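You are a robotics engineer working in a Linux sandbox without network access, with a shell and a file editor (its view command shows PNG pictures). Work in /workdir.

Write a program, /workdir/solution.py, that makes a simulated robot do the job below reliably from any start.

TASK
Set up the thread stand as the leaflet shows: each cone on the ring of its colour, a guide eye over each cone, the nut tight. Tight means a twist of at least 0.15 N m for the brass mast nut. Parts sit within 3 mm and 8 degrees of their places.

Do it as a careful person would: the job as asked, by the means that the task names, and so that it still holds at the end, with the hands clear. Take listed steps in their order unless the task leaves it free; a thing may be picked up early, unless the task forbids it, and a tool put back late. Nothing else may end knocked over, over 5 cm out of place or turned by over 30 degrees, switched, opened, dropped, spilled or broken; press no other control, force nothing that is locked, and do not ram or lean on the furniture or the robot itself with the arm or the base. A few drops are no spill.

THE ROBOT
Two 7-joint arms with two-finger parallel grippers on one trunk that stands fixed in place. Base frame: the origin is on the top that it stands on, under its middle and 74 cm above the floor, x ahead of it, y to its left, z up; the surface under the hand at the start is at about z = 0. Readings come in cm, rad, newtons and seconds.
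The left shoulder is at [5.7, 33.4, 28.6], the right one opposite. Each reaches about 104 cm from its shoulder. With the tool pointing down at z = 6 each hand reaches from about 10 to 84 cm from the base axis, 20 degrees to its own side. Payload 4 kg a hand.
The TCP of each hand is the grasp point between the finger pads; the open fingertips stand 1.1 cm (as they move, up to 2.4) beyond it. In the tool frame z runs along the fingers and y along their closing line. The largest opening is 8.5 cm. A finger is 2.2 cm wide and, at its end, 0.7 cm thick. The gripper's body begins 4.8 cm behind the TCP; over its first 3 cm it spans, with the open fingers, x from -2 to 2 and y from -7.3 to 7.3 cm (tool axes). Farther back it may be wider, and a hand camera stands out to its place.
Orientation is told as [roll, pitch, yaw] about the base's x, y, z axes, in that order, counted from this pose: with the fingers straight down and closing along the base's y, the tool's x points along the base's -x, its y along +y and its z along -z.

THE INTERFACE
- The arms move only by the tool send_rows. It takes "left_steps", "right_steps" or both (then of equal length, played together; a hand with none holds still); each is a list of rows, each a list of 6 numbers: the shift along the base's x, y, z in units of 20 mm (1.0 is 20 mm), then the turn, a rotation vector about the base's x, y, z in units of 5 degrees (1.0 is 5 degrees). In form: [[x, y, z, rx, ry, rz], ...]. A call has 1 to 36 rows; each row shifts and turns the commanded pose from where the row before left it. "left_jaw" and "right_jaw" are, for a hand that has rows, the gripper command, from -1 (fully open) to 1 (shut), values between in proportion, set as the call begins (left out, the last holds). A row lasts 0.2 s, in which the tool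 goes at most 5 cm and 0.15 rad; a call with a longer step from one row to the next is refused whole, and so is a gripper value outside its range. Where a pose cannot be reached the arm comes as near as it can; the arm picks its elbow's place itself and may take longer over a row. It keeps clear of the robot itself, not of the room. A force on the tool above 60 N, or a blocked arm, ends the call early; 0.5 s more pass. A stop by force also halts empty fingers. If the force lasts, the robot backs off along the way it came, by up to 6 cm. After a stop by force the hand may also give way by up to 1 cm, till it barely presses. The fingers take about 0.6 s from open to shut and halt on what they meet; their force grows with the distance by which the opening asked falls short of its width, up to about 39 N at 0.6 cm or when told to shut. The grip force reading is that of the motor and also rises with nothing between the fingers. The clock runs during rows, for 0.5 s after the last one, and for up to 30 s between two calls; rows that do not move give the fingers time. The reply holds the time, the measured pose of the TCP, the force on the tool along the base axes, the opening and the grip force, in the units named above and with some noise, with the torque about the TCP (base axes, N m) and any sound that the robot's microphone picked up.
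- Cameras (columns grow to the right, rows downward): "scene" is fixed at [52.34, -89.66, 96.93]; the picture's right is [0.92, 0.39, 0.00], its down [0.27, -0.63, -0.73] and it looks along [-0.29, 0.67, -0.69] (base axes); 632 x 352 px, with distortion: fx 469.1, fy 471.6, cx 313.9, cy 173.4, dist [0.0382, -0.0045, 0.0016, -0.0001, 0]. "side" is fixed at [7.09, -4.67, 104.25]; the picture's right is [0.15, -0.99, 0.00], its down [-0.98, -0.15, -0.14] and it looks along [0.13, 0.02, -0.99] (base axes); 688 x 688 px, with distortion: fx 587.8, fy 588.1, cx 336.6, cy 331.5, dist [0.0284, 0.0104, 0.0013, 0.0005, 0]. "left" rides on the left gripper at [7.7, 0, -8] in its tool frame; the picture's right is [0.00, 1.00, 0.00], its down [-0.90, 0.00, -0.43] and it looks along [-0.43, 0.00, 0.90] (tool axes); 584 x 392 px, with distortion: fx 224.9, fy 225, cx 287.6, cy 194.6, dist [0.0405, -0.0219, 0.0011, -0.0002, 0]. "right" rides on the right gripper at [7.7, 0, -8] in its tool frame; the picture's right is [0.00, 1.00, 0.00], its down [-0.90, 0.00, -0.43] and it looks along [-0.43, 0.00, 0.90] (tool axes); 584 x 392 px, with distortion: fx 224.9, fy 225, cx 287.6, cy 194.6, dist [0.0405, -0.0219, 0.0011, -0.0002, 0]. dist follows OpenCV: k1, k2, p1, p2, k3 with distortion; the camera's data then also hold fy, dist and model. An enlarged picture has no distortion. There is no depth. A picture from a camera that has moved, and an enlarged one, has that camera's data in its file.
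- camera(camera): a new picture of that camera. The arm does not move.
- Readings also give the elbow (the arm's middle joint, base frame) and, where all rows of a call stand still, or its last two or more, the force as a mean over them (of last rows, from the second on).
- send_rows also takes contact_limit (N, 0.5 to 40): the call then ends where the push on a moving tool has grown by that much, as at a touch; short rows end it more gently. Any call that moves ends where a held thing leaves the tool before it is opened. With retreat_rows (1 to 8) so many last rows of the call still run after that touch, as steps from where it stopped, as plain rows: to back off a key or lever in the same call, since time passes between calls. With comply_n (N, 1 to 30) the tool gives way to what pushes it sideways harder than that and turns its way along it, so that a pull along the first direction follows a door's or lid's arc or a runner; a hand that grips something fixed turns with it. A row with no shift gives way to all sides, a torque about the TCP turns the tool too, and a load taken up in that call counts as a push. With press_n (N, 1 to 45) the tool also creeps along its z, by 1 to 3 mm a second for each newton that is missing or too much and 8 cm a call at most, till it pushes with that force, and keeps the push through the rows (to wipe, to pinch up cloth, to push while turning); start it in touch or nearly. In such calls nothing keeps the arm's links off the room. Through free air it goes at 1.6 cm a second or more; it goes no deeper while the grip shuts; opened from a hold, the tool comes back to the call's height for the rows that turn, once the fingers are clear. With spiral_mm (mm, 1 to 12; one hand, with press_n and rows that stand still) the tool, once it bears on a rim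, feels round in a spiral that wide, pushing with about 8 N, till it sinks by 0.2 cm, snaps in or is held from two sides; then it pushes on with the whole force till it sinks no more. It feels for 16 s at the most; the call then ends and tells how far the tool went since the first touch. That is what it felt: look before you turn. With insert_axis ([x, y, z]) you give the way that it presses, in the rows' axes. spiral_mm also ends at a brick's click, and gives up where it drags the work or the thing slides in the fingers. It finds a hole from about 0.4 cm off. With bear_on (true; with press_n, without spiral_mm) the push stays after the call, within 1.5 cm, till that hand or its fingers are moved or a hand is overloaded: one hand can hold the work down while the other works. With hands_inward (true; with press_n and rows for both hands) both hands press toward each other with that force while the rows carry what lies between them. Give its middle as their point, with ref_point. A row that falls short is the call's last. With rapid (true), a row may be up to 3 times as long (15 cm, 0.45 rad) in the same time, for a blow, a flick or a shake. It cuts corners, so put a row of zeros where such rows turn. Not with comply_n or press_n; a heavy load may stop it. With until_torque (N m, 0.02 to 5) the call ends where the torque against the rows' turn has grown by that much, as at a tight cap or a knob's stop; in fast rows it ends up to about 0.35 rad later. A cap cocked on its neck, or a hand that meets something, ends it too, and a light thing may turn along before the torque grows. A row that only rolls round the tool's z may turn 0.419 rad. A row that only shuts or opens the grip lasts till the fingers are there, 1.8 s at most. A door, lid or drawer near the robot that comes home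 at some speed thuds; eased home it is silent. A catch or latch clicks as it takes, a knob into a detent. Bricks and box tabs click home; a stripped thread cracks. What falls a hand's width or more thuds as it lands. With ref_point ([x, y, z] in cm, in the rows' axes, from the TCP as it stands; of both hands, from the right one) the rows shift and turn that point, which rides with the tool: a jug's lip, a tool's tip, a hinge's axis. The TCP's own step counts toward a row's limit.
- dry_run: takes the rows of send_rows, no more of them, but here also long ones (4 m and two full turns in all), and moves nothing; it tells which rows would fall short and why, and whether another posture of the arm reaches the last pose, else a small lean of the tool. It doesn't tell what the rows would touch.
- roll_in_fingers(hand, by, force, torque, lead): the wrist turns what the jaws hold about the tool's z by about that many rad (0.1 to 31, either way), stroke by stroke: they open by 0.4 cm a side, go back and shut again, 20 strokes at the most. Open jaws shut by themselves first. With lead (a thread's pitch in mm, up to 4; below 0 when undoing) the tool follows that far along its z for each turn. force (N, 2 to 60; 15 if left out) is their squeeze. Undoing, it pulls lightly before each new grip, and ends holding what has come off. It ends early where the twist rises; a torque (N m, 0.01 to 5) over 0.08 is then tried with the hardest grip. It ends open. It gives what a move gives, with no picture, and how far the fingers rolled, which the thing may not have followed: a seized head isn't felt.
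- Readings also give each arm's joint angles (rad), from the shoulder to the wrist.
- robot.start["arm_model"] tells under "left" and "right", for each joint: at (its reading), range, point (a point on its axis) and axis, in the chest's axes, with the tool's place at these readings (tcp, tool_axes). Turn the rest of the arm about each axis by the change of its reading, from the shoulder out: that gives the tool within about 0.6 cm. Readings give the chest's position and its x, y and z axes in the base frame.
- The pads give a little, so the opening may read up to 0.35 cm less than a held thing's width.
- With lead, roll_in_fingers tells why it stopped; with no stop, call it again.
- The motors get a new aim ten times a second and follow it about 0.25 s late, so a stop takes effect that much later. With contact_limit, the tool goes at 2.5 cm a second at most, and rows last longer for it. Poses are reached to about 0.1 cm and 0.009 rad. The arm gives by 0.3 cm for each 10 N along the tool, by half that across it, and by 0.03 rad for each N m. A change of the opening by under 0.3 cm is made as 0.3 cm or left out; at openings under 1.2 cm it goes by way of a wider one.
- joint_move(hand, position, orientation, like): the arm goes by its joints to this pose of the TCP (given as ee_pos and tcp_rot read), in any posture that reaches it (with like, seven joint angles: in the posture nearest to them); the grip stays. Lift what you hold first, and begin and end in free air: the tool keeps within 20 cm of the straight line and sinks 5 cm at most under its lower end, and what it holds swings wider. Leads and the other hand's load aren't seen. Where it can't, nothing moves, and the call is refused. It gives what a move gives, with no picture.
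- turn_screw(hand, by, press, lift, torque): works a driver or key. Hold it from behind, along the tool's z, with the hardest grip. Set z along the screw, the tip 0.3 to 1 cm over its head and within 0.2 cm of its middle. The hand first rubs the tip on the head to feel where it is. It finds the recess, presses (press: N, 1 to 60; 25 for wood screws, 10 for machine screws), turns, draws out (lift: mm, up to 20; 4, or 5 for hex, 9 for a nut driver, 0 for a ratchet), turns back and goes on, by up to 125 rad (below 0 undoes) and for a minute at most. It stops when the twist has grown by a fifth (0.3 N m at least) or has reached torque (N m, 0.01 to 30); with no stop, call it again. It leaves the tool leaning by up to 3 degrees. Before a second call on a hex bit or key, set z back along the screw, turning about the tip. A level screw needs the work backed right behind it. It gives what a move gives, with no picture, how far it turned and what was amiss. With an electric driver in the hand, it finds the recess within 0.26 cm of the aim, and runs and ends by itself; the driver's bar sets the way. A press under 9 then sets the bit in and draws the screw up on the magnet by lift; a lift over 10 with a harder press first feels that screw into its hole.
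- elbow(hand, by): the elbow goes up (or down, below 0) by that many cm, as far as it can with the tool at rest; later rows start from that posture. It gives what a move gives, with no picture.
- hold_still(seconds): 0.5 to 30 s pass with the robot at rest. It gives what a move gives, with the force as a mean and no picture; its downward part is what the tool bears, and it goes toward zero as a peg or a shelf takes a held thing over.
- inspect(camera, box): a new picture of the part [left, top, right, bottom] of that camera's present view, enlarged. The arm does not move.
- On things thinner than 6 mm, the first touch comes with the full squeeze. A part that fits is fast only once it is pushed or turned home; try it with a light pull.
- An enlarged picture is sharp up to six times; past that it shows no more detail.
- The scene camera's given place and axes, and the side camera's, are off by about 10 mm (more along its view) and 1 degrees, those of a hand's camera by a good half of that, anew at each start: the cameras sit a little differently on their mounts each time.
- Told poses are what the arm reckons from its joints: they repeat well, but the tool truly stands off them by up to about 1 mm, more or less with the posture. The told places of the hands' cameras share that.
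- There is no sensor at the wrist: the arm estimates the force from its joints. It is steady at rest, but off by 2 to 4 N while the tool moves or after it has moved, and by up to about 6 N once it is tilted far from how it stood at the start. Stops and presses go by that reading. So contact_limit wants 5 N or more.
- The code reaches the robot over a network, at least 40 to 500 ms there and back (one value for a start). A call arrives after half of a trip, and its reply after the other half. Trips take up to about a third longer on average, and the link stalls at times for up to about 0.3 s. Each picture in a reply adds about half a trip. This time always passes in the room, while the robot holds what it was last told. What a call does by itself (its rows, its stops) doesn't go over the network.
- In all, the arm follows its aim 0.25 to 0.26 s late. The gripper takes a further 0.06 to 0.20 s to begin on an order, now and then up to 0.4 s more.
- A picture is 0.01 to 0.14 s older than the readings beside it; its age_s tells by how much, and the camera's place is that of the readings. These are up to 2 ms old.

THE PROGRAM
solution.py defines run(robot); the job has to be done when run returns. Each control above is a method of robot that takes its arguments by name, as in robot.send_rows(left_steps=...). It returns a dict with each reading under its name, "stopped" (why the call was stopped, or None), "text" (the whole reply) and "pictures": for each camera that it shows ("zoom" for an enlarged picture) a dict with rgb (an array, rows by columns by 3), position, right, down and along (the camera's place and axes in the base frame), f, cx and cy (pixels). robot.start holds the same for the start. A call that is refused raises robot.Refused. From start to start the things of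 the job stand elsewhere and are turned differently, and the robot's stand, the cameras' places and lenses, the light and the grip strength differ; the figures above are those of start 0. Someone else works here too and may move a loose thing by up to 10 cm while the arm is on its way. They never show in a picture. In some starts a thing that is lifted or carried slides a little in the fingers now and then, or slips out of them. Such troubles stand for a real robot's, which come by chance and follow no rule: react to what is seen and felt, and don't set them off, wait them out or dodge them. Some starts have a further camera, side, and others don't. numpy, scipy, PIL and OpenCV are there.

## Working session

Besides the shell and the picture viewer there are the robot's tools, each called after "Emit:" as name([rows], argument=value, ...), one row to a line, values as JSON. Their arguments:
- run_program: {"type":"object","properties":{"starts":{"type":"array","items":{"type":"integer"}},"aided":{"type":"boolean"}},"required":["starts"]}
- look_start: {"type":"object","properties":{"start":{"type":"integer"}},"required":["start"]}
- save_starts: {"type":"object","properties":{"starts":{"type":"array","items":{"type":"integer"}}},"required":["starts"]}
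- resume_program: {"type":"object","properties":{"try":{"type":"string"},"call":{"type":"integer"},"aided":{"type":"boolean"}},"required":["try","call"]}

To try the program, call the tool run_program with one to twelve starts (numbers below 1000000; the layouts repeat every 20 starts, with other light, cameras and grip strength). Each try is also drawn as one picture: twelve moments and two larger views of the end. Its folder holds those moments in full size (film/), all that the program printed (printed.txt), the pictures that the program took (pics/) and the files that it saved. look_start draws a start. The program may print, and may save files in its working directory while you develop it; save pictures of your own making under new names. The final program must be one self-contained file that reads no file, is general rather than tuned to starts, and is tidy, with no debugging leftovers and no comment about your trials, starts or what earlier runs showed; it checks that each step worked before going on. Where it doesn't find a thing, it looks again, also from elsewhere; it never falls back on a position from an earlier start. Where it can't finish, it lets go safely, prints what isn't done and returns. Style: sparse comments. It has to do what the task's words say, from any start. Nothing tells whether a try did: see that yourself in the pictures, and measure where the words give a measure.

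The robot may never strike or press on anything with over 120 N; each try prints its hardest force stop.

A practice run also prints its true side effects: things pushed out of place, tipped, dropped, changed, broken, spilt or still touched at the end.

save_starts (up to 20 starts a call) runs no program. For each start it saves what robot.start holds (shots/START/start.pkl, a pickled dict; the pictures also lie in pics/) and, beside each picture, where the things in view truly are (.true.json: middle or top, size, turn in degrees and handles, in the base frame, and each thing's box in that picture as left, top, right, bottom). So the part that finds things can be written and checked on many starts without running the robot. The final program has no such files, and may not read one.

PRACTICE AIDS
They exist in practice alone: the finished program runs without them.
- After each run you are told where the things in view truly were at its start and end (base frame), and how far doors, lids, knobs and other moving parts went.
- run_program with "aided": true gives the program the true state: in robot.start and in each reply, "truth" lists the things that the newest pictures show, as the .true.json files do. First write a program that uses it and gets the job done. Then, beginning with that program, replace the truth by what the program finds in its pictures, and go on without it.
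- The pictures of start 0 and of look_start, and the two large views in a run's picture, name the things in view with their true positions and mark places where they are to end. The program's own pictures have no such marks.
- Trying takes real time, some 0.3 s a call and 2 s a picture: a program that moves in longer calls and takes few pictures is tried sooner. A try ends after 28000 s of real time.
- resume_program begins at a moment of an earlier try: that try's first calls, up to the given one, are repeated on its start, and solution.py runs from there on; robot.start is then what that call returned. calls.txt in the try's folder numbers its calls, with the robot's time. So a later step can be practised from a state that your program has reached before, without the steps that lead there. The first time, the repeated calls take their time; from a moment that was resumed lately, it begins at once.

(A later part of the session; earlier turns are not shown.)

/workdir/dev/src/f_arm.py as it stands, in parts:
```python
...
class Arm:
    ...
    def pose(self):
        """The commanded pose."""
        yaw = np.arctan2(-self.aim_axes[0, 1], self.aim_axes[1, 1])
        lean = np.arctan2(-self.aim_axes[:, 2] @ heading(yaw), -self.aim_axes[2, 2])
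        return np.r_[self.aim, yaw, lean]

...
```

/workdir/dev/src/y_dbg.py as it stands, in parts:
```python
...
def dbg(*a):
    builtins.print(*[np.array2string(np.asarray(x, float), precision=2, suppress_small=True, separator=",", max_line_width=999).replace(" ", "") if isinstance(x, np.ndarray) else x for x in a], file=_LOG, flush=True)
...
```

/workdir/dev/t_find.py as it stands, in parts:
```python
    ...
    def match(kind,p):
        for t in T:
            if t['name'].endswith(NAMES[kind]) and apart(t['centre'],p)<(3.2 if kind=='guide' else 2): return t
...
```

Emit:
run_program(starts=[1,3,8,9,10,16], aided=true)

```text
start 1: the program ran to its end; ended at 889 s after 384 calls; force stops 0; side effects: none; picture: runs/013_start1/film.png
truly, at the start (base frame, cm): thread stand base middle [24.6, -7.2, 2.7], turned 178.0 degrees; felt washer middle [30.4, 33.2, 0.4], turned 25.0 degrees; cone holder middle [29.8, 9.7, 1.7], turned 60.0 degrees; felt washer middle [20.8, 14.0, 0.4], turned 162.0 degrees; cone holder middle [18.9, -33.7, 1.7], turned -75.0 degrees; felt washer middle [50.8, 23.0, 0.4], turned -42.0 degrees; cone holder middle [26.9, -28.7, 1.7], turned -154.0 degrees; blue thread cone middle [39.8, 20.4, 5.0], turned -73.0 degrees; red thread cone middle [47.2, -16.1, 5.0], turned -124.0 degrees; yellow thread cone middle [46.2, 4.3, 5.0], turned 50.0 degrees; stand mast middle [39.3, -5.4, 10.1], turned -93.0 degrees; thread guide middle [38.2, -29.9, 0.8], turned -65.0 degrees; brass mast nut middle [15.2, 6.5, 0.7], turned 64.0 degrees; green thread cone middle [48.0, -27.0, 5.0], turned 90.0 degrees; mast block middle [39.3, -5.4, 1.8], turned -93.0 degrees; leaflet middle [63.8, -7.1, 13.3], turned -91.0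 degrees
truly, at the end (base frame, cm): thread stand base middle [24.8, -7.5, 2.7], turned 176.0 degrees; felt washer middle [20.3, -4.5, 1.8], turned 75.0 degrees; cone holder middle [29.6, -5.2, 3.9], turned 41.0 degrees; felt washer middle [29.7, -5.1, 1.8], turned 114.0 degrees; cone holder middle [24.4, -12.9, 3.9], turned -64.0 degrees; felt washer middle [24.4, -12.9, 1.8], turned -98.0 degrees; cone holder middle [20.3, -4.5, 3.9], turned -159.0 degrees; blue thread cone middle [24.4, -12.9, 7.2], turned -121.0 degrees; red thread cone middle [29.7, -5.2, 7.2], turned -124.0 degrees; yellow thread cone middle [20.3, -4.6, 7.2], turned 26.0 degrees; stand mast middle [24.8, -7.5, 10.7], turned -123.0 degrees; thread guide middle [26.0, -6.9, 18.2], turned -63.0 degrees; brass mast nut middle [24.8, -7.5, 19.7], turned 27.0 degrees; chest section middle [27.8, -59.5, 1.2], turned -79.0 degrees; form plate middle [26.5, -72.5, 1.3], turned -84.0 degrees; hip section middle [37.8, -59.5, 1.2], turned -102.0 degrees
The thread stand is set up.

start 3: the program ran to its end; ended at 797 s after 449 calls; force stops 0; side effects: none; picture: runs/013_start3/film.png
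truly, at the start (base frame, cm): thread stand base middle [24.2, 6.2, 2.7], turned -89.0 degrees; felt washer middle [17.5, 28.3, 0.4], turned 29.0 degrees; cone holder middle [13.4, -17.7, 1.7], turned -90.0 degrees; felt washer middle [28.1, 25.5, 0.4], turned -20.0 degrees; cone holder middle [33.7, -8.4, 1.7], turned 156.0 degrees; felt washer middle [28.9, 39.4, 0.4], turned 19.0 degrees; cone holder middle [13.4, -10.1, 1.7], turned -97.0 degrees; blue thread cone middle [40.4, 30.2, 5.0], turned -41.0 degrees; red thread cone middle [25.0, -10.4, 5.0], turned -82.0 degrees; yellow thread cone middle [40.0, 17.7, 5.0], turned 13.0 degrees; stand mast middle [42.2, 5.6, 10.1], turned -87.0 degrees; thread guide middle [31.5, -22.7, 0.8], turned -55.0 degrees; brass mast nut middle [5.8, 12.8, 0.7], turned -68.0 degrees; mast block middle [42.2, 5.6, 1.8], turned -87.0 degrees; leaflet middle [58.2, 6.8, 13.3], turned -91.0 degrees; green thread cone middle [43.0, -17.0, 5.0], turned 90.0 degrees
truly, at the end (base frame, cm): thread stand base middle [24.2, 6.2, 2.7], turned -89.0 degrees; felt washer middle [21.6, 1.5, 1.8], turned 19.0 degrees; cone holder middle [21.6, 1.5, 3.9], turned -127.0 degrees; felt washer middle [29.6, 6.4, 1.8], turned -84.0 degrees; cone holder middle [29.6, 6.3, 3.9], turned 172.0 degrees; felt washer middle [21.4, 10.9, 1.8], turned 20.0 degrees; cone holder middle [21.5, 10.8, 3.9], turned -58.0 degrees; blue thread cone middle [29.6, 6.4, 7.2], turned -86.0 degrees; red thread cone middle [21.5, 10.8, 7.2], turned -66.0 degrees; yellow thread cone middle [21.6, 1.5, 7.2], turned -61.0 degrees; stand mast middle [24.2, 6.3, 10.7], turned -89.0 degrees; thread guide middle [25.6, 6.3, 18.2], turned -90.0 degrees; brass mast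 nut middle [24.2, 6.3, 19.7], turned -99.0 degrees; form plate middle [21.5, -62.5, 1.3], turned -84.0 degrees; chest section middle [22.8, -49.5, 1.2], turned -79.0 degrees; belly section middle [31.1, -62.0, 1.2], turned -95.0 degrees
Trying again: the washer is not where it was.
Trying again: the fingers got no hold of the washer.
Trying again: the fingers got no hold of the washer.
Trying again: the fingers got no hold of the washer.
Trying again: the fingers got no hold of the washer.
The thread stand is set up.

start 8: the program ran to its end; ended at 744 s after 403 calls; force stops 0; side effects: none; picture: runs/013_start8/film.png
truly, at the start (base frame, cm): thread stand base middle [31.2, -7.1, 2.7], turned -88.0 degrees; felt washer middle [15.3, 26.4, 0.4], turned 14.0 degrees; cone holder middle [24.0, -23.2, 1.7], turned 74.0 degrees; felt washer middle [10.0, 7.6, 0.4], turned -100.0 degrees; cone holder middle [24.5, -32.8, 1.7], turned 94.0 degrees; felt washer middle [28.9, 20.0, 0.4], turned -147.0 degrees; cone holder middle [16.5, -9.7, 1.7], turned 24.0 degrees; blue thread cone middle [47.0, 8.1, 5.0], turned 125.0 degrees; red thread cone middle [14.3, -21.9, 5.0], turned -7.0 degrees; yellow thread cone middle [50.1, 21.7, 5.0], turned -79.0 degrees; stand mast middle [46.7, -10.2, 10.1], turned -88.0 degrees; thread guide middle [34.9, -28.3, 0.8], turned 27.0 degrees; brass mast nut middle [25.6, 9.1, 0.7], turned -44.0 degrees; green thread cone middle [48.0, -27.0, 5.0], turned 90.0 degrees; leaflet middle [63.1, -8.9, 13.3], turned -92.0 degrees; mast block middle [46.7, -10.1, 1.8], turned -88.0 degrees
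truly, at the end (base frame, cm): thread stand base middle [31.2, -7.0, 2.7], turned -89.0 degrees; felt washer middle [28.6, -11.7, 1.8], turned 28.0 degrees; cone holder middle [28.4, -2.4, 3.9], turned 83.0 degrees; felt washer middle [28.4, -2.3, 1.8], turned -138.0 degrees; cone holder middle [28.6, -11.7, 3.9], turned 103.0 degrees; felt washer middle [36.5, -6.9, 1.8], turned -176.0 degrees; cone holder middle [36.6, -6.8, 3.9], turned 33.0 degrees; blue thread cone middle [36.6, -6.8, 7.2], turned 142.0 degrees; red thread cone middle [28.3, -2.4, 7.2], turned -28.0 degrees; yellow thread cone middle [28.6, -11.6, 7.2], turned -168.0 degrees; stand mast middle [31.2, -7.0, 10.7], turned -89.0 degrees; thread guide middle [30.5, -5.8, 18.2], turned 31.0 degrees; brass mast nut middle [31.2, -7.0, 19.7], turned -62.0 degrees; chest section middle [27.8, -59.5, 1.2], turned -79.0 degrees; form plate middle [26.5, -72.5, 1.3], turned -84.0 degrees; hip section middle [37.8, -59.5, 1.2], turned -102.0 degrees
Trying again: the fingers got no hold of the washer.
The thread stand is set up.

start 9: the program ran to its end; ended at 275 s after 179 calls; force stops 0; side effects: none; picture: runs/013_start9/film.png
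truly, at the start (base frame, cm): thread stand base middle [31.6, -5.9, 2.7], turned -94.0 degrees; felt washer middle [46.0, 13.8, 0.4], turned 62.0 degrees; cone holder middle [26.8, -22.5, 1.7], turned -58.0 degrees; felt washer middle [54.3, 25.6, 0.4], turned 5.0 degrees; cone holder middle [25.3, -33.4, 1.7], turned 71.0 degrees; felt washer middle [34.1, 13.1, 0.4], turned 57.0 degrees; cone holder middle [14.9, -17.0, 1.7], turned -131.0 degrees; blue thread cone middle [33.3, 22.9, 5.0], turned 25.0 degrees; red thread cone middle [47.2, -15.2, 5.0], turned 100.0 degrees; yellow thread cone middle [35.8, -23.9, 5.0], turned 71.0 degrees; stand mast middle [47.7, -5.1, 10.1], turned -95.0 degrees; thread guide middle [36.7, -40.9, 0.8], turned -95.0 degrees; brass mast nut middle [31.2, -30.8, 0.7], turned 91.0 degrees; leaflet middle [63.1, -4.1, 13.3], turned -89.0 degrees; mast block middle [47.7, -5.1, 1.8], turned -95.0 degrees; green thread cone middle [48.0, -27.0, 5.0], turned 90.0 degrees
truly, at the end (base frame, cm): thread stand base middle [31.6, -5.9, 2.7], turned -94.0 degrees; felt washer middle [37.0, -6.2, 1.8], turned 67.0 degrees; cone holder middle [26.8, -22.5, 1.7], turned -58.0 degrees; felt washer middle [63.9, 23.3, 0.4], turned 3.0 degrees; cone holder middle [25.3, -33.4, 1.7], turned 71.0 degrees; felt washer middle [29.2, -1.1, 1.8], turned 47.0 degrees; cone holder middle [14.9, -17.0, 1.7], turned -131.0 degrees; blue thread cone middle [33.3, 22.9, 5.0], turned 25.0 degrees; red thread cone middle [47.2, -15.2, 5.0], turned 100.0 degrees; yellow thread cone middle [35.8, -23.9, 5.0], turned 71.0 degrees; stand mast middle [47.7, -5.1, 10.1], turned -95.0 degrees; thread guide middle [36.7, -40.9, 0.8], turned -95.0 degrees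; brass mast nut middle [31.2, -30.8, 0.7], turned 91.0 degrees; chest section middle [27.8, -59.5, 1.2], turned -79.0 degrees; form plate middle [26.5, -72.5, 1.3], turned -84.0 degrees; hip section middle [37.8, -59.5, 1.2], turned -102.0 degrees
Trying again: the fingers got no hold of the washer.
Trying again: the washer is not where it was.
Trying again: no arm gets to the washer.
Trying again: no arm gets to the washer.
Trying again: no arm gets to the washer.
Trying again: no arm gets to the washer.
Trying again: no arm gets to the washer.
Trying again: no arm gets to the washer.
Giving up: too many attempts failed.
Not done: fitting the washer, fitting the holder, fitting the holder, fitting the holder, fitting the blue cone, fitting the red cone, fitting the yellow cone, fitting the mast, fitting the guide, fitting the nut, tightening the nut, setting the guide's eyes over the cones.

start 10: the program ran to its end; ended at 733 s after 435 calls; force stops 0; side effects: none; picture: runs/013_start10/film.png
truly, at the start (base frame, cm): thread stand base middle [20.2, -6.0, 2.7], turned 10.0 degrees; felt washer middle [32.0, 15.3, 0.4], turned -41.0 degrees; cone holder middle [36.8, -27.0, 1.7], turned 100.0 degrees; felt washer middle [35.0, 28.2, 0.4], turned -24.0 degrees; cone holder middle [23.8, -30.1, 1.7], turned -9.0 degrees; felt washer middle [11.5, 10.3, 0.4], turned -97.0 degrees; cone holder middle [17.3, -26.7, 1.7], turned 93.0 degrees; blue thread cone middle [40.9, 18.5, 5.0], turned 93.0 degrees; red thread cone middle [38.2, -11.6, 5.0], turned 48.0 degrees; yellow thread cone middle [47.8, 8.2, 5.0], turned -97.0 degrees; stand mast middle [47.6, -9.5, 10.1], turned -101.0 degrees; thread guide middle [33.2, -42.6, 0.8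], turned -72.0 degrees; brass mast nut middle [46.1, -0.2, 0.7], turned 61.0 degrees; green thread cone middle [48.0, -27.0, 5.0], turned 90.0 degrees; mast block middle [47.6, -9.5, 1.8], turned -101.0 degrees; leaflet middle [63.2, -3.5, 13.3], turned -90.0 degrees
truly, at the end (base frame, cm): thread stand base middle [20.3, -6.0, 2.7], turned 10.0 degrees; felt washer middle [25.3, -7.9, 1.8], turned -58.0 degrees; cone holder middle [16.2, -9.5, 3.9], turned 51.0 degrees; felt washer middle [16.1, -9.5, 1.8], turned -73.0 degrees; cone holder middle [19.3, -0.7, 3.9], turned -13.0 degrees; felt washer middle [19.3, -0.6, 1.8], turned -111.0 degrees; cone holder middle [25.3, -7.9, 3.9], turned 133.0 degrees; blue thread cone middle [19.3, -0.7, 7.2], turned 44.0 degrees; red thread cone middle [16.1, -9.6, 7.2], turned 22.0 degrees; yellow thread cone middle [25.3, -7.9, 7.2], turned -88.0 degrees; stand mast middle [20.3, -6.0, 10.7], turned -109.0 degrees; thread guide middle [20.1, -4.7, 18.2], turned 9.0 degrees; brass mast nut middle [20.3, -6.0, 19.7], turned 77.0 degrees; chest section middle [27.8, -59.5, 1.2], turned -79.0 degrees; form plate middle [26.5, -72.5, 1.3], turned -84.0 degrees; hip section middle [37.8, -59.5, 1.2], turned -102.0 degrees
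Trying again: the fingers got no hold of the washer.
Trying again: the fingers got no hold of the washer.
The thread stand is set up.

start 16: the program ran to its end; ended at 180 s after 129 calls; force stops 0; side effects: none; picture: runs/013_start16/film.png
truly, at the start (base frame, cm): thread stand base middle [26.2, 10.1, 2.7], turned -91.0 degrees; felt washer middle [6.2, 21.0, 0.4], turned -25.0 degrees; cone holder middle [19.2, -17.5, 1.7], turned -176.0 degrees; felt washer middle [29.6, 26.6, 0.4], turned 170.0 degrees; cone holder middle [10.6, 1.3, 1.7], turned -153.0 degrees; felt washer middle [16.1, 32.4, 0.4], turned 144.0 degrees; cone holder middle [30.5, -26.9, 1.7], turned 29.0 degrees; blue thread cone middle [33.1, 35.4, 5.0], turned -107.0 degrees; red thread cone middle [41.7, -0.9, 5.0], turned 135.0 degrees; yellow thread cone middle [41.2, 26.3, 5.0], turned -126.0 degrees; stand mast middle [42.1, 8.7, 10.1], turned -93.0 degrees; thread guide middle [33.2, -14.9, 0.8], turned -65.0 degrees; brass mast nut middle [22.1, -5.5, 0.7], turned 78.0 degrees; green thread cone middle [43.0, -12.0, 5.0], turned 90.0 degrees; leaflet middle [58.4, 10.0, 13.3], turned -90.0 degrees; mast block middle [42.1, 8.7, 1.8], turned -93.0 degrees
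truly, at the end (base frame, cm): thread stand base middle [26.2, 10.1, 2.7], turned -91.0 degrees; felt washer middle [23.6, 14.9, 1.8], turned -57.0 degrees; cone holder middle [19.2, -17.5, 1.7], turned -176.0 degrees; felt washer middle [31.6, 10.1, 1.8], turned -147.0 degrees; cone holder middle [10.6, 1.3, 1.7], turned -153.0 degrees; felt washer middle [16.1, 32.4, 0.4], turned 144.0 degrees; cone holder middle [30.5, -26.9, 1.7], turned 29.0 degrees; blue thread cone middle [33.1, 35.4, 5.0], turned -107.0 degrees; red thread cone middle [41.7, -0.9, 5.0], turned 135.0 degrees; yellow thread cone middle [41.2, 26.3, 5.0], turned -126.0 degrees; stand mast middle [42.1, 8.7, 10.1], turned -93.0 degrees; thread guide middle [33.2, -14.9, 0.8], turned -65.0 degrees; brass mast nut middle [22.1, -5.5, 0.7], turned 78.0 degrees; form plate middle [21.5, -57.5, 1.3], turned -84.0 degrees; belly section middle [31.1, -57.0, 1.2], turned -95.0 degrees; chest section middle [22.8, -44.5, 1.2], turned -79.0 degrees
truly, parts that move: light switch rocker turns from -7 (shut) to 7 (open) degrees: 7 at the start, 7 to 7 on the way, 7 at the end
Trying again: no arm gets to the washer.
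Trying again: no arm gets to the washer.
Trying again: no arm gets to the washer.
Trying again: no arm gets to the washer.
Trying again: no arm gets to the washer.
Trying again: no arm gets to the washer.
Trying again: no arm gets to the washer.
Giving up: too many attempts failed.
Not done: fitting the washer, fitting the holder, fitting the holder, fitting the holder, fitting the blue cone, fitting the red cone, fitting the yellow cone, fitting the mast, fitting the guide, fitting the nut, tightening the nut, setting the guide's eyes over the cones.
```

```bash
cd /workdir; cat > dev/log.sh <<'E'
#!/bin/bash
# log.sh run [pattern]
grep -v "move .*o [0-9.]*  $" /workdir/runs/$1*/dbg.txt | grep -v "force on the tool changed" | cut -c1-${W:-200}
E
chmod +x dev/log.sh; for s in 1 3 8 9 10 16; do echo "== $s"; grep -E "TROUBLE|TRUTH|DROP|^END|off by|roll |stuck|spiral" runs/013_start$s/dbg.txt | cut -c1-200 | uniq; grep STEP runs/013_start$s/dbg.txt | tail -1; done
```

```text
== 1
TRUTH new place felt washer [29.4,-4.6,5.4] tilt 21 yaw 116.0 c65
  peek stuck #24 c65 [('washer', [29.4, -4.6, 5.4], 116.0)]
    spiral  2.508, 0.271, -0.328, -0.059]
  peek stuck #28 c73 [('washer', [29.5, -4.8, 1.8], 110.0)]
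  peek stuck #71 c209 [('holder', [24.4, -12.9, 6.8], -64.0), ('washer', [24.4, -12.9, 1.8], -98.0)]
  roll [24.78,-7.56,22.09] [0.01,0.,1.5] fingers rolled: 15.184; strokes: 6
  roll [24.91,-7.45,21.88] [-0.,-0.01,1.33] fingers rolled: 15.882; strokes: 6
  roll [24.78,-7.48,21.79] [-0.01,0.01,-1.6] fingers rolled: 6.964; strokes: 5; stopped: the twist at the wrist rose to the torque asked for
  guide is off by -5.7 deg
  guide is off by 0.7 deg
END [] 889.1 
STEP square up 880.3 c379 real 1397
== 3
TRUTH new place felt washer [24.1,20.4,0.4] tilt 0 yaw -21.0 c87
TROUBLE the washer is not where it was
TROUBLE the fingers got no hold of the washer
  roll [24.25,6.23,22.1] [0.01,0.,0.84] fingers rolled: 15.533; strokes: 6
  roll [24.21,6.2,21.88] [0.01,0.,0.84] fingers rolled: 12.566; strokes: 5
  roll [24.32,6.23,21.71] [-0.,-0.01,3.08] fingers rolled: 10.018; strokes: 6; stopped: the twist at the wrist rose to the torque asked for
  guide is off by -6.3 deg
  guide is off by -0.5 deg
END [] 797.1 
STEP square up 788.0 c444 real 1344
== 8
TROUBLE the fingers got no hold of the washer
  peek stuck #93 c321 [('d base', [31.2, -7.1, 2.7], -88.0), ('d mast', [31.4, -6.8, 11.2], -89.0)]
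    spiral .042, 1.52, -0.003, 1.646, -0.134]
  roll [31.19,-6.95,21.95] [0.01,-0.,-1.55] fingers rolled: 16.755; strokes: 6
  roll [31.14,-6.91,21.89] [-0.,-0.01,-1.56] fingers rolled: 15.708; strokes: 6
  roll [31.12,-6.97,21.75] [-0.01,0.,0.04] fingers rolled: 5.62; strokes: 4; stopped: the twist at the wrist rose to the torque asked for
  guide is off by -5.7 deg
  guide is off by -0.8 deg
END [] 743.5 
STEP square up 734.8 c398 real 1352
== 9
TROUBLE the fingers got no hold of the washer
TRUTH new place felt washer [63.9,23.3,0.4] tilt 0 yaw 3.0 c167
TROUBLE the washer is not where it was
TROUBLE no arm gets to the washer
END ['fitting the washer', 'fitting the holder', 'fitting the holder', 'fitting the holder', 'fitting the blue cone', 'fitting the red cone', 'fitting the yellow cone', 'fitting the mast', 'fitting th
STEP washer 236.8 c177 real 274
== 10
TROUBLE the fingers got no hold of the washer
  roll [20.28,-5.97,22.03] [0.02,0.,1.45] fingers rolled: 16.406; strokes: 6
  roll [20.3,-6.11,21.71] [0.,-0.01,1.45] fingers rolled: 15.708; strokes: 6
  roll [20.26,-6.01,21.65] [-0.01,0.,-2.25] fingers rolled: 6.597; strokes: 5; stopped: the twist at the wrist rose to the torque asked for
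  guide is off by -6.9 deg
  guide is off by -0.9 deg
END [] 733.2 
STEP square up 726.1 c430 real 1238
== 16
TROUBLE no arm gets to the washer
END ['fitting the washer', 'fitting the holder', 'fitting the holder', 'fitting the holder', 'fitting the blue cone', 'fitting the red cone', 'fitting the yellow cone', 'fitting the mast', 'fitting th
STEP washer 140.5 c126 real 221
```

```bash
cd /workdir; dev/log.sh 013_start3 | sed -n '18,75p'
```

```text
  fit washer  [38.84,66.87,0.] yaw 0.000 match 0.10 #18 c41 true-err [9.94, 27.47, 0.0]
  fit washer  [45.81,7.81,0.] yaw 0.000 match 0.16 #19 c42 true-err [17.71, -17.69, 0.0]
lookout left 25 19 ['guide', 'nut']
  fit guide  [27.46,-20.43,0.] yaw 1.540 match 0.14 #20 c51 true-err [-4.04, 2.27, -0.0] 53.2
  fit nut  [5.78,12.78,0.] yaw 0.000 match 1.00 #21 c52 true-err [-0.02, -0.02, 0.03]
  mount right [-0.12,0.61,1.37] [-5.08,2.55,-3.71] 4 spread 0.30 #25 c67 true-err [-0.05, 0.1, -0.0] -0.1
lookout right 31 18 ['guide']
  fit guide  [30.34,-23.41,0.] yaw 0.615 match 0.99 #26 c76 true-err [-1.16, -0.71, -0.0] 0.2
  fit guide  [25.51,-69.64,0.] yaw 0.730 match 0.09 #27 c77 true-err [-5.99, -46.94, 0.0] 6.8
leaflet [49.94,6.35,0.12] 2.05 true-err [1.39, -0.62, 0.14]
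STEP washer 70.4 c81 real 81
pick washer [28.13,25.51,0.] right [0.,337.5] cost 1.0
  fit washer  [28.12,25.64,0.] yaw 0.000 match 1.00 #28 c84 true-err [0.02, 0.14, 0.0]
TRUTH new place felt washer [24.1,20.4,0.4] tilt 0 yaw -21.0 c87
  fit washer  [28.28,26.19,0.] yaw 0.000 match 0.05 #29 c87 true-err [4.18, 5.79, 0.0]
TROUBLE the washer is not where it was
STEP washer 89.1 c88 real 91
  fit washer  [24.02,20.38,0.] yaw 0.000 match 0.96 #30 c99 true-err [-0.08, -0.02, 0.0]
pick washer [24.02,20.38,0.] right [0.,270.] cost 2.5
  fit washer  [24.07,20.43,0.] yaw 0.000 match 1.00 #31 c104 true-err [-0.03, 0.03, 0.0]
  fit washer  [24.09,20.45,0.] yaw 0.000 match 1.00 #32 c107 true-err [-0.01, 0.05, 0.0]
    move right [24.08,20.45,2.22,-1.57,-0.] miss [-0.04,0.,-0.01] [5.39,-4.01,-2.57] F [1.6,-0.7,0.4] o 5.03 stopped in row 3 (right hand): the held thing left the tool; the commanded pose is now the 
  gripped 5.03 4.
TROUBLE the fingers got no hold of the washer
STEP washer 126.6 c111 real 121
pick washer [24.09,20.45,0.] right [8.,270.] cost 2.0
  fit washer  [24.05,20.5,0.] yaw 0.000 match 1.00 #33 c114 true-err [-0.05, -0.0, 0.0]
  fit washer  [24.07,20.51,0.] yaw 0.000 match 1.00 #34 c117 true-err [-0.03, 0.01, 0.0]
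    move right [24.07,20.67,2.34,-1.57,0.14] miss [-0.,-0.,-0.05] [-0.71,1.98,3.97] F [-0.4,-0.2,1.5] o 5.15 stopped in row 3 (right hand): the held thing left the tool; the commanded pose is now the 
  gripped 5.15 1.
TROUBLE the fingers got no hold of the washer
STEP washer 141.6 c121 real 134
pick washer [24.07,20.51,0.] right [15.,270.] cost 3.1
  fit washer  [24.06,20.51,0.] yaw 0.000 match 1.00 #35 c124 true-err [-0.04, 0.01, 0.0]
  fit washer  [24.08,20.55,0.] yaw 0.000 match 1.00 #36 c127 true-err [-0.02, 0.05, 0.0]
  gripped 4.95 2.4
  fit base  [24.16,6.32,0.03] yaw 0.018 match 0.94 #37 c134 true-err [-0.04, 0.12, 0.03] 0.0
  hold washer [0.04,-0.07,0.01] [-4.17,2.64,-0.] match 0.95 #38 c135 true-err [0.01, 0.01, -0.01]
  fit base  [24.18,6.32,0.04] yaw 0.017 match 0.93 #39 c138 true-err [-0.02, 0.12, 0.04] -0.0
  hold washer [0.02,0.04,-0.02] [-2.52,0.44,0.] match 0.95 #40 c139 true-err [-0.02, 0.05, 0.03]
  inserted: short -0.16 F [0.4,-0.2,7.7]
  fit washer  [29.56,6.41,1.4] yaw 0.017 match 0.93 #41 c144 true-err [-0.04, 0.01, -0.0]
STEP washer 172.2 c144 real 166
pick washer [28.9,39.33,0.] right [22.,285.] cost 4.1
  fit washer  [28.89,39.42,0.] yaw 0.000 match 1.00 #42 c147 true-err [-0.01, 0.02, 0.0]
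  fit washer  [28.9,39.4,0.] yaw 0.000 match 1.00 #43 c150 true-err [-0.0, 0.0, 0.0]
  gripped 4.99 3.6
  fit base  [24.17,6.31,0.02] yaw 0.017 match 0.94 #44 c157 true-err [-0.03, 0.11, 0.02] -0.0
  hold washer [-0.,0.03,-0.15] [2.63,-17.04,0.] match 0.96 #45 c158 true-err [-0.01, 0.02, -0.13]
  fit base  [24.17,6.33,0.02] yaw 0.017 match 0.89 #46 c161 true-err [-0.03, 0.13, 0.02] -0.0
  hold washer [-0.01,0.01,0.04] [1.24,-3.11,0.] match 0.95 #47 c162 true-err [0.04, 0.03, -0.17]
  inserted: short -0.17 F [0.3,-0.5,6.3]
  fit washer  [21.39,10.96,1.37] yaw 0.017 match 0.92 #48 c167 true-err [-0.01, 0.06, -0.03]
STEP washer 205.1 c167 real 200
pick washer [17.47,28.3,0.] right [22.,277.5] cost 7.9
  fit washer  [17.43,28.37,0.] yaw 0.000 match 1.00 #49 c170 true-err [-0.07, 0.07, 0.0]
  fit washer  [17.45,28.35,0.] yaw 0.000 match 1.00 #50 c173 true-err [-0.05, 0.05, 0.0]
    move right [17.47,28.33,2.48,-1.44,0.38] miss [-0.06,-0.02,-0.04] [-2.31,-2.18,1.77] F [0.6,1.9,2.2] o 5.07 stopped in row 3 (right hand): the held thing left the tool; the commanded pose is now t
```

```bash
cd /workdir; echo 16; W=330 dev/log.sh 013_start16 | sed -n '/^STEP/,$p' | grep -v "fit base\|hold " | head -50; echo 9;  W=330 dev/log.sh 013_start9 | grep -E "leaflet" ; W=330 dev/log.sh 013_start9 | tail -28
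```

```text
16
STEP washer 68.8 c80 real 86
pick washer [29.72,26.72,0.] right [0.,292.5] cost 1.9
  fit washer  [29.72,26.58,0.] yaw 0.000 match 1.00 #28 c83 true-err [0.12, -0.02, 0.0]
  fit washer  [29.74,26.55,0.] yaw 0.000 match 0.97 #29 c86 true-err [0.14, -0.05, 0.0]
  gripped 5.01 3.2
  inserted: short -0.13 F [-1.4,-1.6,4.6]
  fit washer  [31.68,10.12,1.38] yaw -0.014 match 0.99 #34 c103 true-err [0.08, 0.02, -0.02]
STEP washer 109.5 c103 real 121
pick washer [6.31,21.12,0.] right [29.,337.5] cost 8.6
  fit washer  [6.35,20.99,0.] yaw 0.000 match 1.00 #35 c106 true-err [0.15, -0.01, 0.0]
  fit washer  [6.37,20.95,0.] yaw 0.000 match 1.00 #36 c109 true-err [0.17, -0.05, 0.0]
  gripped 5.01 3.
  inserted: short -0.24 F [-0.5,-1.,2.3]
  fit washer  [23.71,14.89,1.36] yaw -0.017 match 0.97 #41 c126 true-err [0.11, -0.01, -0.04]
STEP washer 140.5 c126 real 153
TROUBLE no arm gets to the washer
STEP washer 140.5 c126 real 164
TROUBLE no arm gets to the washer
STEP washer 140.5 c126 real 177
TROUBLE no arm gets to the washer
STEP washer 140.5 c126 real 187
TROUBLE no arm gets to the washer
STEP washer 140.5 c126 real 199
TROUBLE no arm gets to the washer
STEP washer 140.5 c126 real 209
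TROUBLE no arm gets to the washer
STEP washer 140.5 c126 real 221
TROUBLE no arm gets to the washer
END ['fitting the washer', 'fitting the holder', 'fitting the holder', 'fitting the holder', 'fitting the blue cone', 'fitting the red cone', 'fitting the yellow cone', 'fitting the mast', 'fitting the guide', 'fitting the nut', 'tightening the nut', "setting the guide's eyes over the cones"] 179.9 
9
leaflet [53.29,-3.06,0.] 1.84 true-err [-0.16, 1.2, -0.02]
leaflet [54.11,-3.68,0.04] 1.91 true-err [0.66, 0.58, 0.02]
  fit washer  [34.07,13.1,0.] yaw 0.000 match 1.00 #34 c142 true-err [-0.03, -0.0, 0.0]
  gripped 4.95 3.7
  fit base  [31.56,-5.93,-0.07] yaw -0.064 match 0.98 #35 c149 true-err [-0.04, -0.03, -0.07] 0.3
  hold washer [0.03,0.01,-0.19] [0.85,-12.7,0.] match 0.94 #36 c150 true-err [0.01, -0.07, -0.17]
  fit base  [31.55,-5.95,-0.02] yaw -0.064 match 0.91 #37 c153 true-err [-0.05, -0.05, -0.02] 0.4
  hold washer [0.04,-0.06,0.01] [0.2,-0.47,-0.] match 0.82 #38 c154 true-err [0.05, -0.05, -0.08]
  inserted: short -0.25 F [-1.3,-0.1,3.7]
  fit washer  [29.17,-1.09,1.37] yaw -0.064 match 0.93 #39 c159 true-err [-0.03, 0.01, -0.03]
STEP washer 211.5 c159 real 197
pick washer [54.21,25.7,0.] left [0.,67.5] cost 2.8
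  fit washer  [54.22,25.64,0.] yaw 0.000 match 1.00 #40 c164 true-err [-0.08, 0.04, 0.0]
TRUTH new place felt washer [63.9,23.3,0.4] tilt 0 yaw 3.0 c167
  fit washer  [54.42,26.19,0.] yaw 0.000 match 0.00 #41 c167 true-err [-9.48, 2.89, 0.0]
TROUBLE the washer is not where it was
STEP washer 234.8 c168 real 211
  fit washer  [63.81,23.34,0.] yaw 0.000 match 0.97 #42 c177 true-err [-0.09, 0.04, 0.0]
TROUBLE no arm gets to the washer
STEP washer 236.8 c177 real 230
TROUBLE no arm gets to the washer
STEP washer 236.8 c177 real 241
TROUBLE no arm gets to the washer
STEP washer 236.8 c177 real 252
TROUBLE no arm gets to the washer
STEP washer 236.8 c177 real 263
TROUBLE no arm gets to the washer
STEP washer 236.8 c177 real 274
TROUBLE no arm gets to the washer
END ['fitting the washer', 'fitting the holder', 'fitting the holder', 'fitting the holder', 'fitting the blue cone', 'fitting the red cone', 'fitting the yellow cone', 'fitting the mast', 'fitting the guide', 'fitting the nut', 'tightening the nut', "setting the guide's eyes over the cones"] 275.1 
```

```bash
cd /workdir; cut -c1-210 runs/013_start1/dbg.txt | sed -n '/^STEP/,$p' | head -42; grep mount runs/013_start*/dbg.txt
```

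```text
STEP washer 40.2 c44 real 54
pick washer [20.86,13.78,0.] right [0.,285.] cost 1.1
    move right [20.86,13.78,15.72,-1.31,0.] miss [0.02,-0.02,0.05] [1.87,4.64,-2.] F [-1.,-0.8,0.1] o 7.04  
  fit washer  [20.83,13.99,0.] yaw 0.000 match 0.94 #18 c47 true-err [0.03, -0.01, 0.0]
    move right [20.83,13.99,15.72,-1.31,0.] miss [0.05,0.02,0.06] [3.8,5.15,-3.99] F [-1.1,-1.1,-0.2] o 7.0  
    move right [20.83,13.99,4.34,-1.31,0.] miss [-0.,-0.04,-0.01] [-3.41,1.16,-2.01] F [-0.5,-0.2,0.2] o 7.0  
  fit washer  [20.84,13.97,0.] yaw 0.000 match 0.95 #19 c50 true-err [0.04, -0.03, 0.0]
    move right [20.84,13.97,2.22,-1.31,0.] miss [-0.07,-0.06,-0.02] [-3.41,1.16,-2.01] F [0.2,-0.1,0.4] o 7.0  
    move right [20.82,13.96,2.21,-1.31,-0.] miss [-0.02,-0.03,0.1] [-1.87,1.57,-1.6] F [0.3,-0.2,2.2] o 4.97  
  gripped 4.97 4.5
    move right [20.82,13.95,5.72,-1.31,-0.] miss [0.03,-0.01,0.04] [-1.08,-0.29,-2.28] F [0.6,0.5,0.5] o 4.97  
    move right [20.82,13.95,15.72,-1.31,-0.] miss [0.05,0.,0.05] [3.77,-2.1,-0.83] F [-0.3,0.5,-1.2] o 4.97  
    move right [29.44,-4.71,15.81,-2.13,-0.] miss [0.,-0.04,-0.02] [0.,-0.,-0.6] F [0.2,1.6,-0.6] o 4.97  
  fit base  [24.65,-7.24,0.01] yaw 0.485 match 0.98 #20 c57 true-err [0.05, -0.04, 0.01] -0.2
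  hold washer [0.03,0.,-0.14] [-0.03,-20.16,-0.] match 0.96 #21 c58 true-err [-0.01, -0.17, -0.16]
    move right [29.35,-4.74,15.81,-2.13,0.02] miss [-0.02,0.05,0.04] [-2.89,-0.54,1.48] F [-0.1,0.2,0.] o 4.97  
    move right [29.35,-4.74,8.86,-2.13,0.02] miss [0.,0.02,-0.03] [-1.83,1.15,1.52] F [-0.1,0.,0.1] o 4.97  
  fit base  [24.63,-7.26,0.03] yaw 0.486 match 0.94 #22 c61 true-err [0.03, -0.06, 0.03] -0.1
  hold washer [0.03,0.05,0.03] [-1.54,0.59,0.] match 0.95 #23 c62 true-err [-0.06, -0.16, -0.18]
    move right [29.31,-4.7,8.24,-2.13,0.02] miss [0.04,0.03,0.07] [-1.34,0.84,1.21] F [-0.1,0.,-0.5] o 4.97  
    move right [29.31,-4.7,3.54,-2.13,0.02] miss [0.02,0.03,3.63] [-1.34,0.84,1.21] F [-0.4,0.4,-0.7] o 4.97 stopped in row 7 (right hand): the force on the tool changed by as much as was asked; the commanded p
  inserted: short 3.33 F [-0.4,0.4,-0.7]
TRUTH new place felt washer [29.4,-4.6,5.4] tilt 21 yaw 116.0 c65
  peek stuck #24 c65 [('washer', [29.4, -4.6, 5.4], 116.0)]
    move right [29.31,-4.7,8.84,-2.13,0.02] miss [0.08,0.05,0.05] [-0.49,0.31,1.21] F [0.9,0.2,-1.2] o 4.97  
    move right [29.31,-4.7,8.84,-2.13,0.02] miss [0.05,0.04,-0.] [-1.34,0.84,1.21] F [0.9,0.2,-1.2] o 4.97  
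  fit base  [24.65,-7.28,0.03] yaw 0.486 match 0.90 #25 c68 true-err [0.05, -0.08, 0.03] -0.1
  hold washer [0.09,0.,0.07] [-1.09,-98.46,-0.] match 0.54 #26 c69 true-err [0.03, -0.14, -0.21]
  hold washer [0.14,0.,0.25] [-3.41,-353.82,-0.5] match 0.78 #27 c69 true-err [0.06, -0.09, -0.05]
    move right [28.99,-5.25,7.9,-2.13,0.37] miss [-0.06,0.,0.01] [1.35,-0.85,2.97] F [1.9,-0.2,-0.3] o 4.97  
    move right [28.99,-5.25,3.2,-2.13,0.37] miss [-0.05,0.02,0.61] [1.35,-0.85,2.97] F [1.3,-0.3,1.3] o 4.75 stopped in row 19 (right hand): the force on the tool changed by as much as was asked; the commanded 
    spiral  2.508, 0.271, -0.328, -0.059]
right_elbow: [22.19, -16.8, 63.89]
right joints allow a turn about the tool's z of: [4.538, -4.189]
the right tool went since the first touch: [0.19, -0.05, 0.02]
chest position: [-0.0, 0.01, 28.58]
chest axes: [[1.0, 0.0, 0.0001], [0.0, 1.0, 0.0], [-0.0001, 0.0, 1.0]]
  inserted: short 0.31 F [-2.4,5.5,8.2]
  peek stuck #28 c73 [('washer', [29.5, -4.8, 1.8], 110.0)]
    move right [29.14,-5.28,8.5,-2.12,0.38] miss [0.05,-0.48,-0.37] [-12.16,3.17,-6.48] F [1.1,0.4,-0.8] o 4.91  
    move right [28.99,-5.25,8.5,-2.13,0.37] miss [-0.03,-0.02,0.02] [6.02,2.82,1.16] F [0.4,-0.3,-0.1] o 4.91  
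  fit base  [24.71,-7.49,0.03] yaw 0.456 match 0.88 #29 c76 true-err [-0.09, 0.01, 0.03] 0.1
runs/013_start1/dbg.txt:  mount right [-0.04,0.84,-0.03] [6.43,0.32,2.95] 4 spread 0.27 #4 c18 true-err [0.12, -0.03, -0.0] -0.2
runs/013_start1/dbg.txt:  mount left [-0.,-0.23,-0.26] [-0.25,-3.44,-6.48] 4 spread 0.17 #43 c119 true-err [-0.08, -0.0, 0.0] -0.1
runs/013_start10/dbg.txt:  mount right [0.43,0.79,0.15] [-5.01,-5.28,3.83] 4 spread 0.15 #4 c18 true-err [0.06, -0.06, 0.0] 0.4
runs/013_start10/dbg.txt:  mount left [0.16,0.14,0.39] [-12.78,4.63,6.63] 4 spread 0.25 #25 c66 true-err [0.06, -0.03, 0.0] 0.4
runs/013_start16/dbg.txt:  mount left [0.,0.11,0.09] [-7.33,17.77,6.51] 4 spread 0.14 #4 c18 true-err [0.12, 0.07, -0.0] 0.2
runs/013_start16/dbg.txt:  mount right [0.02,0.11,-1.54] [15.67,1.12,-3.83] 4 spread 0.12 #21 c62 true-err [0.12, 0.05, -0.0] 0.2
runs/013_start3/dbg.txt:  mount left [-0.11,-0.58,0.68] [-3.86,6.34,4.84] 4 spread 0.22 #4 c18 true-err [-0.04, 0.06, 0.0] -0.1
runs/013_start3/dbg.txt:  mount right [-0.12,0.61,1.37] [-5.08,2.55,-3.71] 4 spread 0.30 #25 c67 true-err [-0.05, 0.1, -0.0] -0.1
runs/013_start8/dbg.txt:  mount right [-0.6,0.16,-0.09] [-4.03,-1.25,14.46] 4 spread 0.18 #4 c18 true-err [0.18, 0.06, 0.0] -0.5
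runs/013_start8/dbg.txt:  mount left [0.19,-0.31,1.2] [-8.42,-3.25,6.83] 4 spread 0.19 #20 c61 true-err [0.08, 0.05, 0.0] -0.5
runs/013_start9/dbg.txt:  mount right [0.04,0.23,-0.37] [-10.6,-2.38,2.01] 4 spread 0.19 #4 c19 true-err [-0.06, -0.01, 0.0] 0.4
runs/013_start9/dbg.txt:  mount left [-0.22,0.42,-1.13] [1.91,-4.05,-7.36] 4 spread 0.14 #21 c63 true-err [-0.04, 0.05, 0.0] 0.4
```

```bash
cd /workdir; cat > dev/holds.py <<'E'
import re,glob,sys,numpy as np
np.set_printoptions(suppress=True,precision=2,linewidth=170)
num=lambda s:np.array([float(x) for x in s.split(',')])
rows={}
for d in sorted(sum((glob.glob('/workdir/runs/%s*'%a) for a in sys.argv[1:]),[])):
    acc=None
    for l in open(d+'/dbg.txt'):
        m=re.match(r'pick (\w+) \[.*?\] (\w+) \[(.*?)\]',l)
        if m: kind,arm,ly=m[1],m[2],num(m[3]); acc=np.zeros(3); at=np.zeros(3)
        m=re.match(r'\s+move \w+ \[(.*?)\]',l)
        if m: pose=num(m[1])
        m=re.match(r'\s+fit (base|mast|guide) .*true-err \[(.*?)\]',l)
        if m: be=num(m[2]); bk=m[1]
        m=re.match(r'\s+hold (\w+) \[(.*?)\] \[(.*?)\] match (\S+).*true-err \[(.*?)\]',l)
        if m and float(m[4])>0.6: acc=acc+num(m[2]); at=at+num(m[3]); he=num(m[5]); match=m[4]
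        m=re.match(r'\s+inserted: short (\S+)',l)
        if m and kind in('washer','holder','cone','mast'):
            c,s=np.cos(pose[3]),np.sin(pose[3]); e=he-be; e=np.array([c*e[0]+s*e[1],-s*e[0]+c*e[1],e[2]])
            rows.setdefault(kind,[]).append((d.split('_')[-1],arm,ly[0],e,acc,at,match,m[1]))
for k,v in rows.items():
    print(k,'mean',np.mean([r[3] for r in v],0),'sd',np.std([r[3] for r in v],0))
    for r in v: print('  %-8s %-5s lean %2d relerr %-20s fitshift %-20s tilt %-22s match %s short %s'%r)
E
python3 dev/holds.py 012 013
```

```text
washer mean [ 0.06  0.01 -0.09] sd [0.04 0.05 0.07]
  start0   right lean  0 relerr [0.02 0.05 0.05]     fitshift [-0.09  0.04  0.05]  tilt [ 6.4  11.64  0.  ]    match 0.92 short -0.14
  start0   right lean  8 relerr [ 0.04  0.07 -0.04]  fitshift [-0.06 -0.05  0.05]  tilt [-1.31  4.99  0.  ]    match 0.90 short -0.06
  start0   right lean 29 relerr [ 0.06 -0.07 -0.05]  fitshift [0. 0. 0.]           tilt [0. 0. 0.]             match 0.90 short -0.12
  start1   right lean  0 relerr [ 0.13 -0.02 -0.21]  fitshift [ 0.06  0.05 -0.11]  tilt [ -1.57 -19.57   0.  ] match 0.95 short 3.33
  start1   right lean  0 relerr [ 0.    0.01 -0.08]  fitshift [0.2  0.05 0.14]     tilt [  -4.98 -373.39   -0.5 ] match 0.78 short 0.31
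  start1   right lean  0 relerr [ 0.04  0.03 -0.06]  fitshift [ 0.23 -0.03 -0.35]  tilt [ -18.24 -402.     -0.5 ] match 0.97 short -0.17
  start1   right lean  8 relerr [ 0.05  0.   -0.02]  fitshift [0.07 0.09 0.  ]     tilt [-12.15  -0.9    0.  ] match 0.95 short -0.08
  start1   left  lean  0 relerr [ 0.09  0.04 -0.23]  fitshift [ 0.09  0.   -0.1 ]  tilt [ -1.59 -20.24   0.  ] match 0.97 short -0.14
  start10  right lean  8 relerr [ 0.04 -0.01 -0.1 ]  fitshift [ 0.    0.08 -0.1 ]  tilt [ 1.77 -8.17  0.  ]    match 0.96 short -0.21
  start10  left  lean  0 relerr [-0.01  0.06 -0.09]  fitshift [ 0.07  0.05 -0.08]  tilt [ 1.29 -8.29  0.  ]    match 0.94 short -0.16
  start10  left  lean  0 relerr [ 0.07  0.06 -0.04]  fitshift [-0.03  0.07  0.02]  tilt [-2.01  4.32  0.  ]    match 0.86 short -0.06
  start16  right lean  0 relerr [ 0.13 -0.01 -0.15]  fitshift [ 0.12  0.06 -0.11]  tilt [  3.05 -12.79   0.  ] match 0.99 short -0.13
  start16  right lean 29 relerr [ 0.07 -0.05 -0.21]  fitshift [ 0.    0.07 -0.22]  tilt [  6.19 -35.63   0.  ] match 0.84 short -0.24
  start3   right lean 15 relerr [ 0.03  0.06 -0.01]  fitshift [ 0.06 -0.03 -0.01]  tilt [-6.69  3.08  0.  ]    match 0.95 short -0.16
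  start3   right lean 22 relerr [ 0.12  0.04 -0.19]  fitshift [-0.01  0.04 -0.11]  tilt [  3.87 -20.15   0.  ] match 0.95 short -0.17
  start3   right lean 22 relerr [ 0.05  0.04 -0.06]  fitshift [-0.05 -0.03 -0.01]  tilt [10.76 -3.08  0.  ]    match 1.00 short -0.16
  start8   left  lean  0 relerr [ 0.06 -0.07 -0.13]  fitshift [ 0.11 -0.04 -0.12]  tilt [  1.08 -22.67   0.  ] match 0.99 short -0.12
  start8   right lean 22 relerr [ 0.07 -0.02 -0.15]  fitshift [-0.01  0.13 -0.11]  tilt [ -2.99 -18.63   0.  ] match 0.99 short -0.16
  start8   right lean 29 relerr [ 0.04 -0.04 -0.03]  fitshift [-0.05  0.15 -0.04]  tilt [17.08 -2.64  0.  ]    match 0.96 short -0.09
  start9   right lean  0 relerr [ 0.11  0.03 -0.02]  fitshift [ 0.12  0.03 -0.12]  tilt [ 1.45 -7.78  0.  ]    match 0.95 short -0.16
  start9   right lean  8 relerr [ 0.07  0.08 -0.06]  fitshift [ 0.07 -0.05 -0.18]  tilt [  1.05 -13.17   0.  ] match 0.82 short -0.25
holder mean [-0.    0.03  0.01] sd [0.05 0.04 0.05]
  start0   right lean  0 relerr [-0.06  0.01  0.01]  fitshift [-0.02 -0.05 -0.1 ]  tilt [-5.9   4.79  0.  ]    match 1.00 short -0.01
  start0   right lean  0 relerr [0.04 0.05 0.01]     fitshift [-0.07 -0.06  0.1 ]  tilt [1.31 3.87 0.  ]       match 0.88 short 0.07
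  start0   left  lean 15 relerr [-0.   -0.06 -0.06]  fitshift [ 0.01  0.08 -0.36]  tilt [-3.76 -2.42  0.  ]    match 0.96 short -0.29
  start1   left  lean  0 relerr [ 0.05 -0.02  0.06]  fitshift [-0.05  0.01  0.1 ]  tilt [-3.61  7.02  0.  ]    match 0.98 short 0.07
  start1   left  lean  0 relerr [ 0.02 -0.01  0.06]  fitshift [-0.03  0.05  0.1 ]  tilt [1.48 4.07 0.  ]       match 1.00 short -0.00
  start1   left  lean 22 relerr [ 0.04 -0.01 -0.02]  fitshift [-0.01  0.01  0.07]  tilt [-1.78  2.93  0.  ]    match 0.96 short 2.87
  start1   left  lean 22 relerr [-0.02  0.03  0.04]  fitshift [-0.02 -0.05  0.06]  tilt [-1.37  0.5   0.  ]    match 0.97 short -0.02
  start10  left  lean  0 relerr [ 0.06 -0.    0.07]  fitshift [-0.06  0.06  0.06]  tilt [-0.2   5.22  0.  ]    match 0.99 short 0.04
  start10  left  lean  8 relerr [-0.05  0.07  0.01]  fitshift [-0.05 -0.03  0.02]  tilt [0.4  7.28 0.  ]       match 0.95 short -0.03
  start10  left  lean 22 relerr [ 0.01  0.03 -0.01]  fitshift [0.01 0.09 0.07]     tilt [-2.15  2.3   0.  ]    match 0.88 short -0.00
  start3   right lean  0 relerr [-0.02 -0.02 -0.03]  fitshift [-0.09 -0.02  0.07]  tilt [3.15 0.27 0.  ]       match 0.98 short 0.04
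  start3   left  lean  0 relerr [-0.05  0.04 -0.02]  fitshift [-0.03  0.07  0.05]  tilt [-1.03  5.13  0.  ]    match 0.96 short 0.02
  start3   left  lean  0 relerr [-0.07  0.05  0.05]  fitshift [-0.05  0.01  0.07]  tilt [-0.33  7.43  0.  ]    match 0.95 short 0.01
  start8   right lean  0 relerr [0.08 0.09 0.06]     fitshift [-0.04  0.14  0.12]  tilt [-3.22  9.9   0.  ]    match 0.98 short 0.04
  start8   left  lean  0 relerr [0.05 0.08 0.07]     fitshift [-0.02 -0.04 -0.03]  tilt [-1.29  2.84  0.  ]    match 0.99 short 0.05
  start8   left  lean  8 relerr [-0.11  0.08 -0.08]  fitshift [-0.02 -0.13  0.02]  tilt [ 0.66 -1.03  0.  ]    match 0.98 short -0.01
cone mean [-0.02  0.01  0.  ] sd [0.06 0.04 0.04]
  start0   left  lean  0 relerr [ 0.03 -0.01  0.01]  fitshift [-0.04  0.09  0.09]  tilt [-1.54  1.27  0.  ]    match 0.71 short 0.07
  start0   left  lean  0 relerr [-0.05  0.    0.04]  fitshift [0.01 0.02 0.01]     tilt [ 0.36 -2.07  0.  ]    match 0.76 short 0.03
  start0   left  lean  0 relerr [-0.03 -0.   -0.02]  fitshift [0.   0.08 0.04]     tilt [-2.63 -0.59  0.  ]    match 0.91 short -0.25
  start1   left  lean  0 relerr [ 0.04 -0.04 -0.04]  fitshift [0.04 0.01 0.01]     tilt [-0.39  0.21  0.  ]    match 0.81 short -0.05
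  start1   left  lean  0 relerr [-0.03  0.    0.05]  fitshift [-0.04 -0.02  0.06]  tilt [-0.33  1.92 -0.02]    match 0.86 short 0.04
  start1   left  lean  0 relerr [-0.03 -0.01  0.04]  fitshift [0.   0.06 0.11]     tilt [-0.06  0.85  0.  ]    match 0.78 short 0.07
  start10  left  lean  0 relerr [ 0.07  0.07 -0.04]  fitshift [-0.1   0.01  0.04]  tilt [-1.31  1.35 -0.01]    match 0.75 short 0.01
  start10  left  lean  0 relerr [ 0.06  0.03 -0.02]  fitshift [ 0.01 -0.02  0.01]  tilt [-1.49  0.7   0.  ]    match 0.76 short -0.04
  start10  left  lean  0 relerr [ 0.04 -0.03 -0.05]  fitshift [ 0.    0.04 -0.03]  tilt [-3.29 -0.91  0.  ]    match 0.85 short -0.08
  start3   left  lean  0 relerr [-0.09  0.02 -0.05]  fitshift [-0.07  0.    0.06]  tilt [0.09 1.39 0.02]       match 0.76 short 0.06
  start3   left  lean  0 relerr [-0.01 -0.03  0.03]  fitshift [0.   0.09 0.02]     tilt [-2.41  1.5  -0.01]    match 0.70 short 0.06
  start3   left  lean  0 relerr [-0.04  0.05  0.05]  fitshift [-0.06  0.06 -0.06]  tilt [0.39 3.   0.  ]       match 0.82 short -0.06
  start8   left  lean  0 relerr [-0.09 -0.03  0.05]  fitshift [ 0.04 -0.16  0.02]  tilt [-3.13 -1.36  0.  ]    match 0.81 short 0.06
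  start8   left  lean  0 relerr [0.   0.12 0.04]     fitshift [ 0.01 -0.04 -0.04]  tilt [-3.44 -0.33 -0.02]    match 0.93 short 0.06
  start8   left  lean  0 relerr [-0.12  0.02 -0.07]  fitshift [ 0.06 -0.06  0.01]  tilt [-4.57 -2.57  0.  ]    match 0.79 short 0.01
mast mean [-0.2   0.02 -0.01] sd [0.16 0.03 0.02]
  start0   left  lean  0 relerr [-0.18  0.   -0.03]  fitshift [-0.05  0.03  0.02]  tilt [  0.26 -18.69   0.01] match 0.86 short 0.04
  start1   left  lean  0 relerr [-0.07 -0.    0.03]  fitshift [ 0.   -0.06  0.11]  tilt [-3.07  0.51  0.  ]    match 0.92 short 0.10
  start10  left  lean  0 relerr [ 0.03 -0.01  0.  ]  fitshift [-0.04 -0.02  0.11]  tilt [-0.91 -2.32  0.  ]    match 0.93 short 0.06
  start3   left  lean  0 relerr [-0.22  0.    0.01]  fitshift [-0.09  0.    0.04]  tilt [  4.31 -14.56   0.01] match 0.85 short 0.04
  start8   left  lean  0 relerr [-0.45  0.07  0.  ]  fitshift [ 0.07 -0.04 -0.01]  tilt [ -4.82 -36.89  -0.03] match 0.75 short 0.57
  start8   left  lean  0 relerr [-0.33  0.05 -0.04]  fitshift [ 0.02 -0.05 -0.07]  tilt [ -4.69 -37.74  -0.03] match 0.81 short -0.07
```

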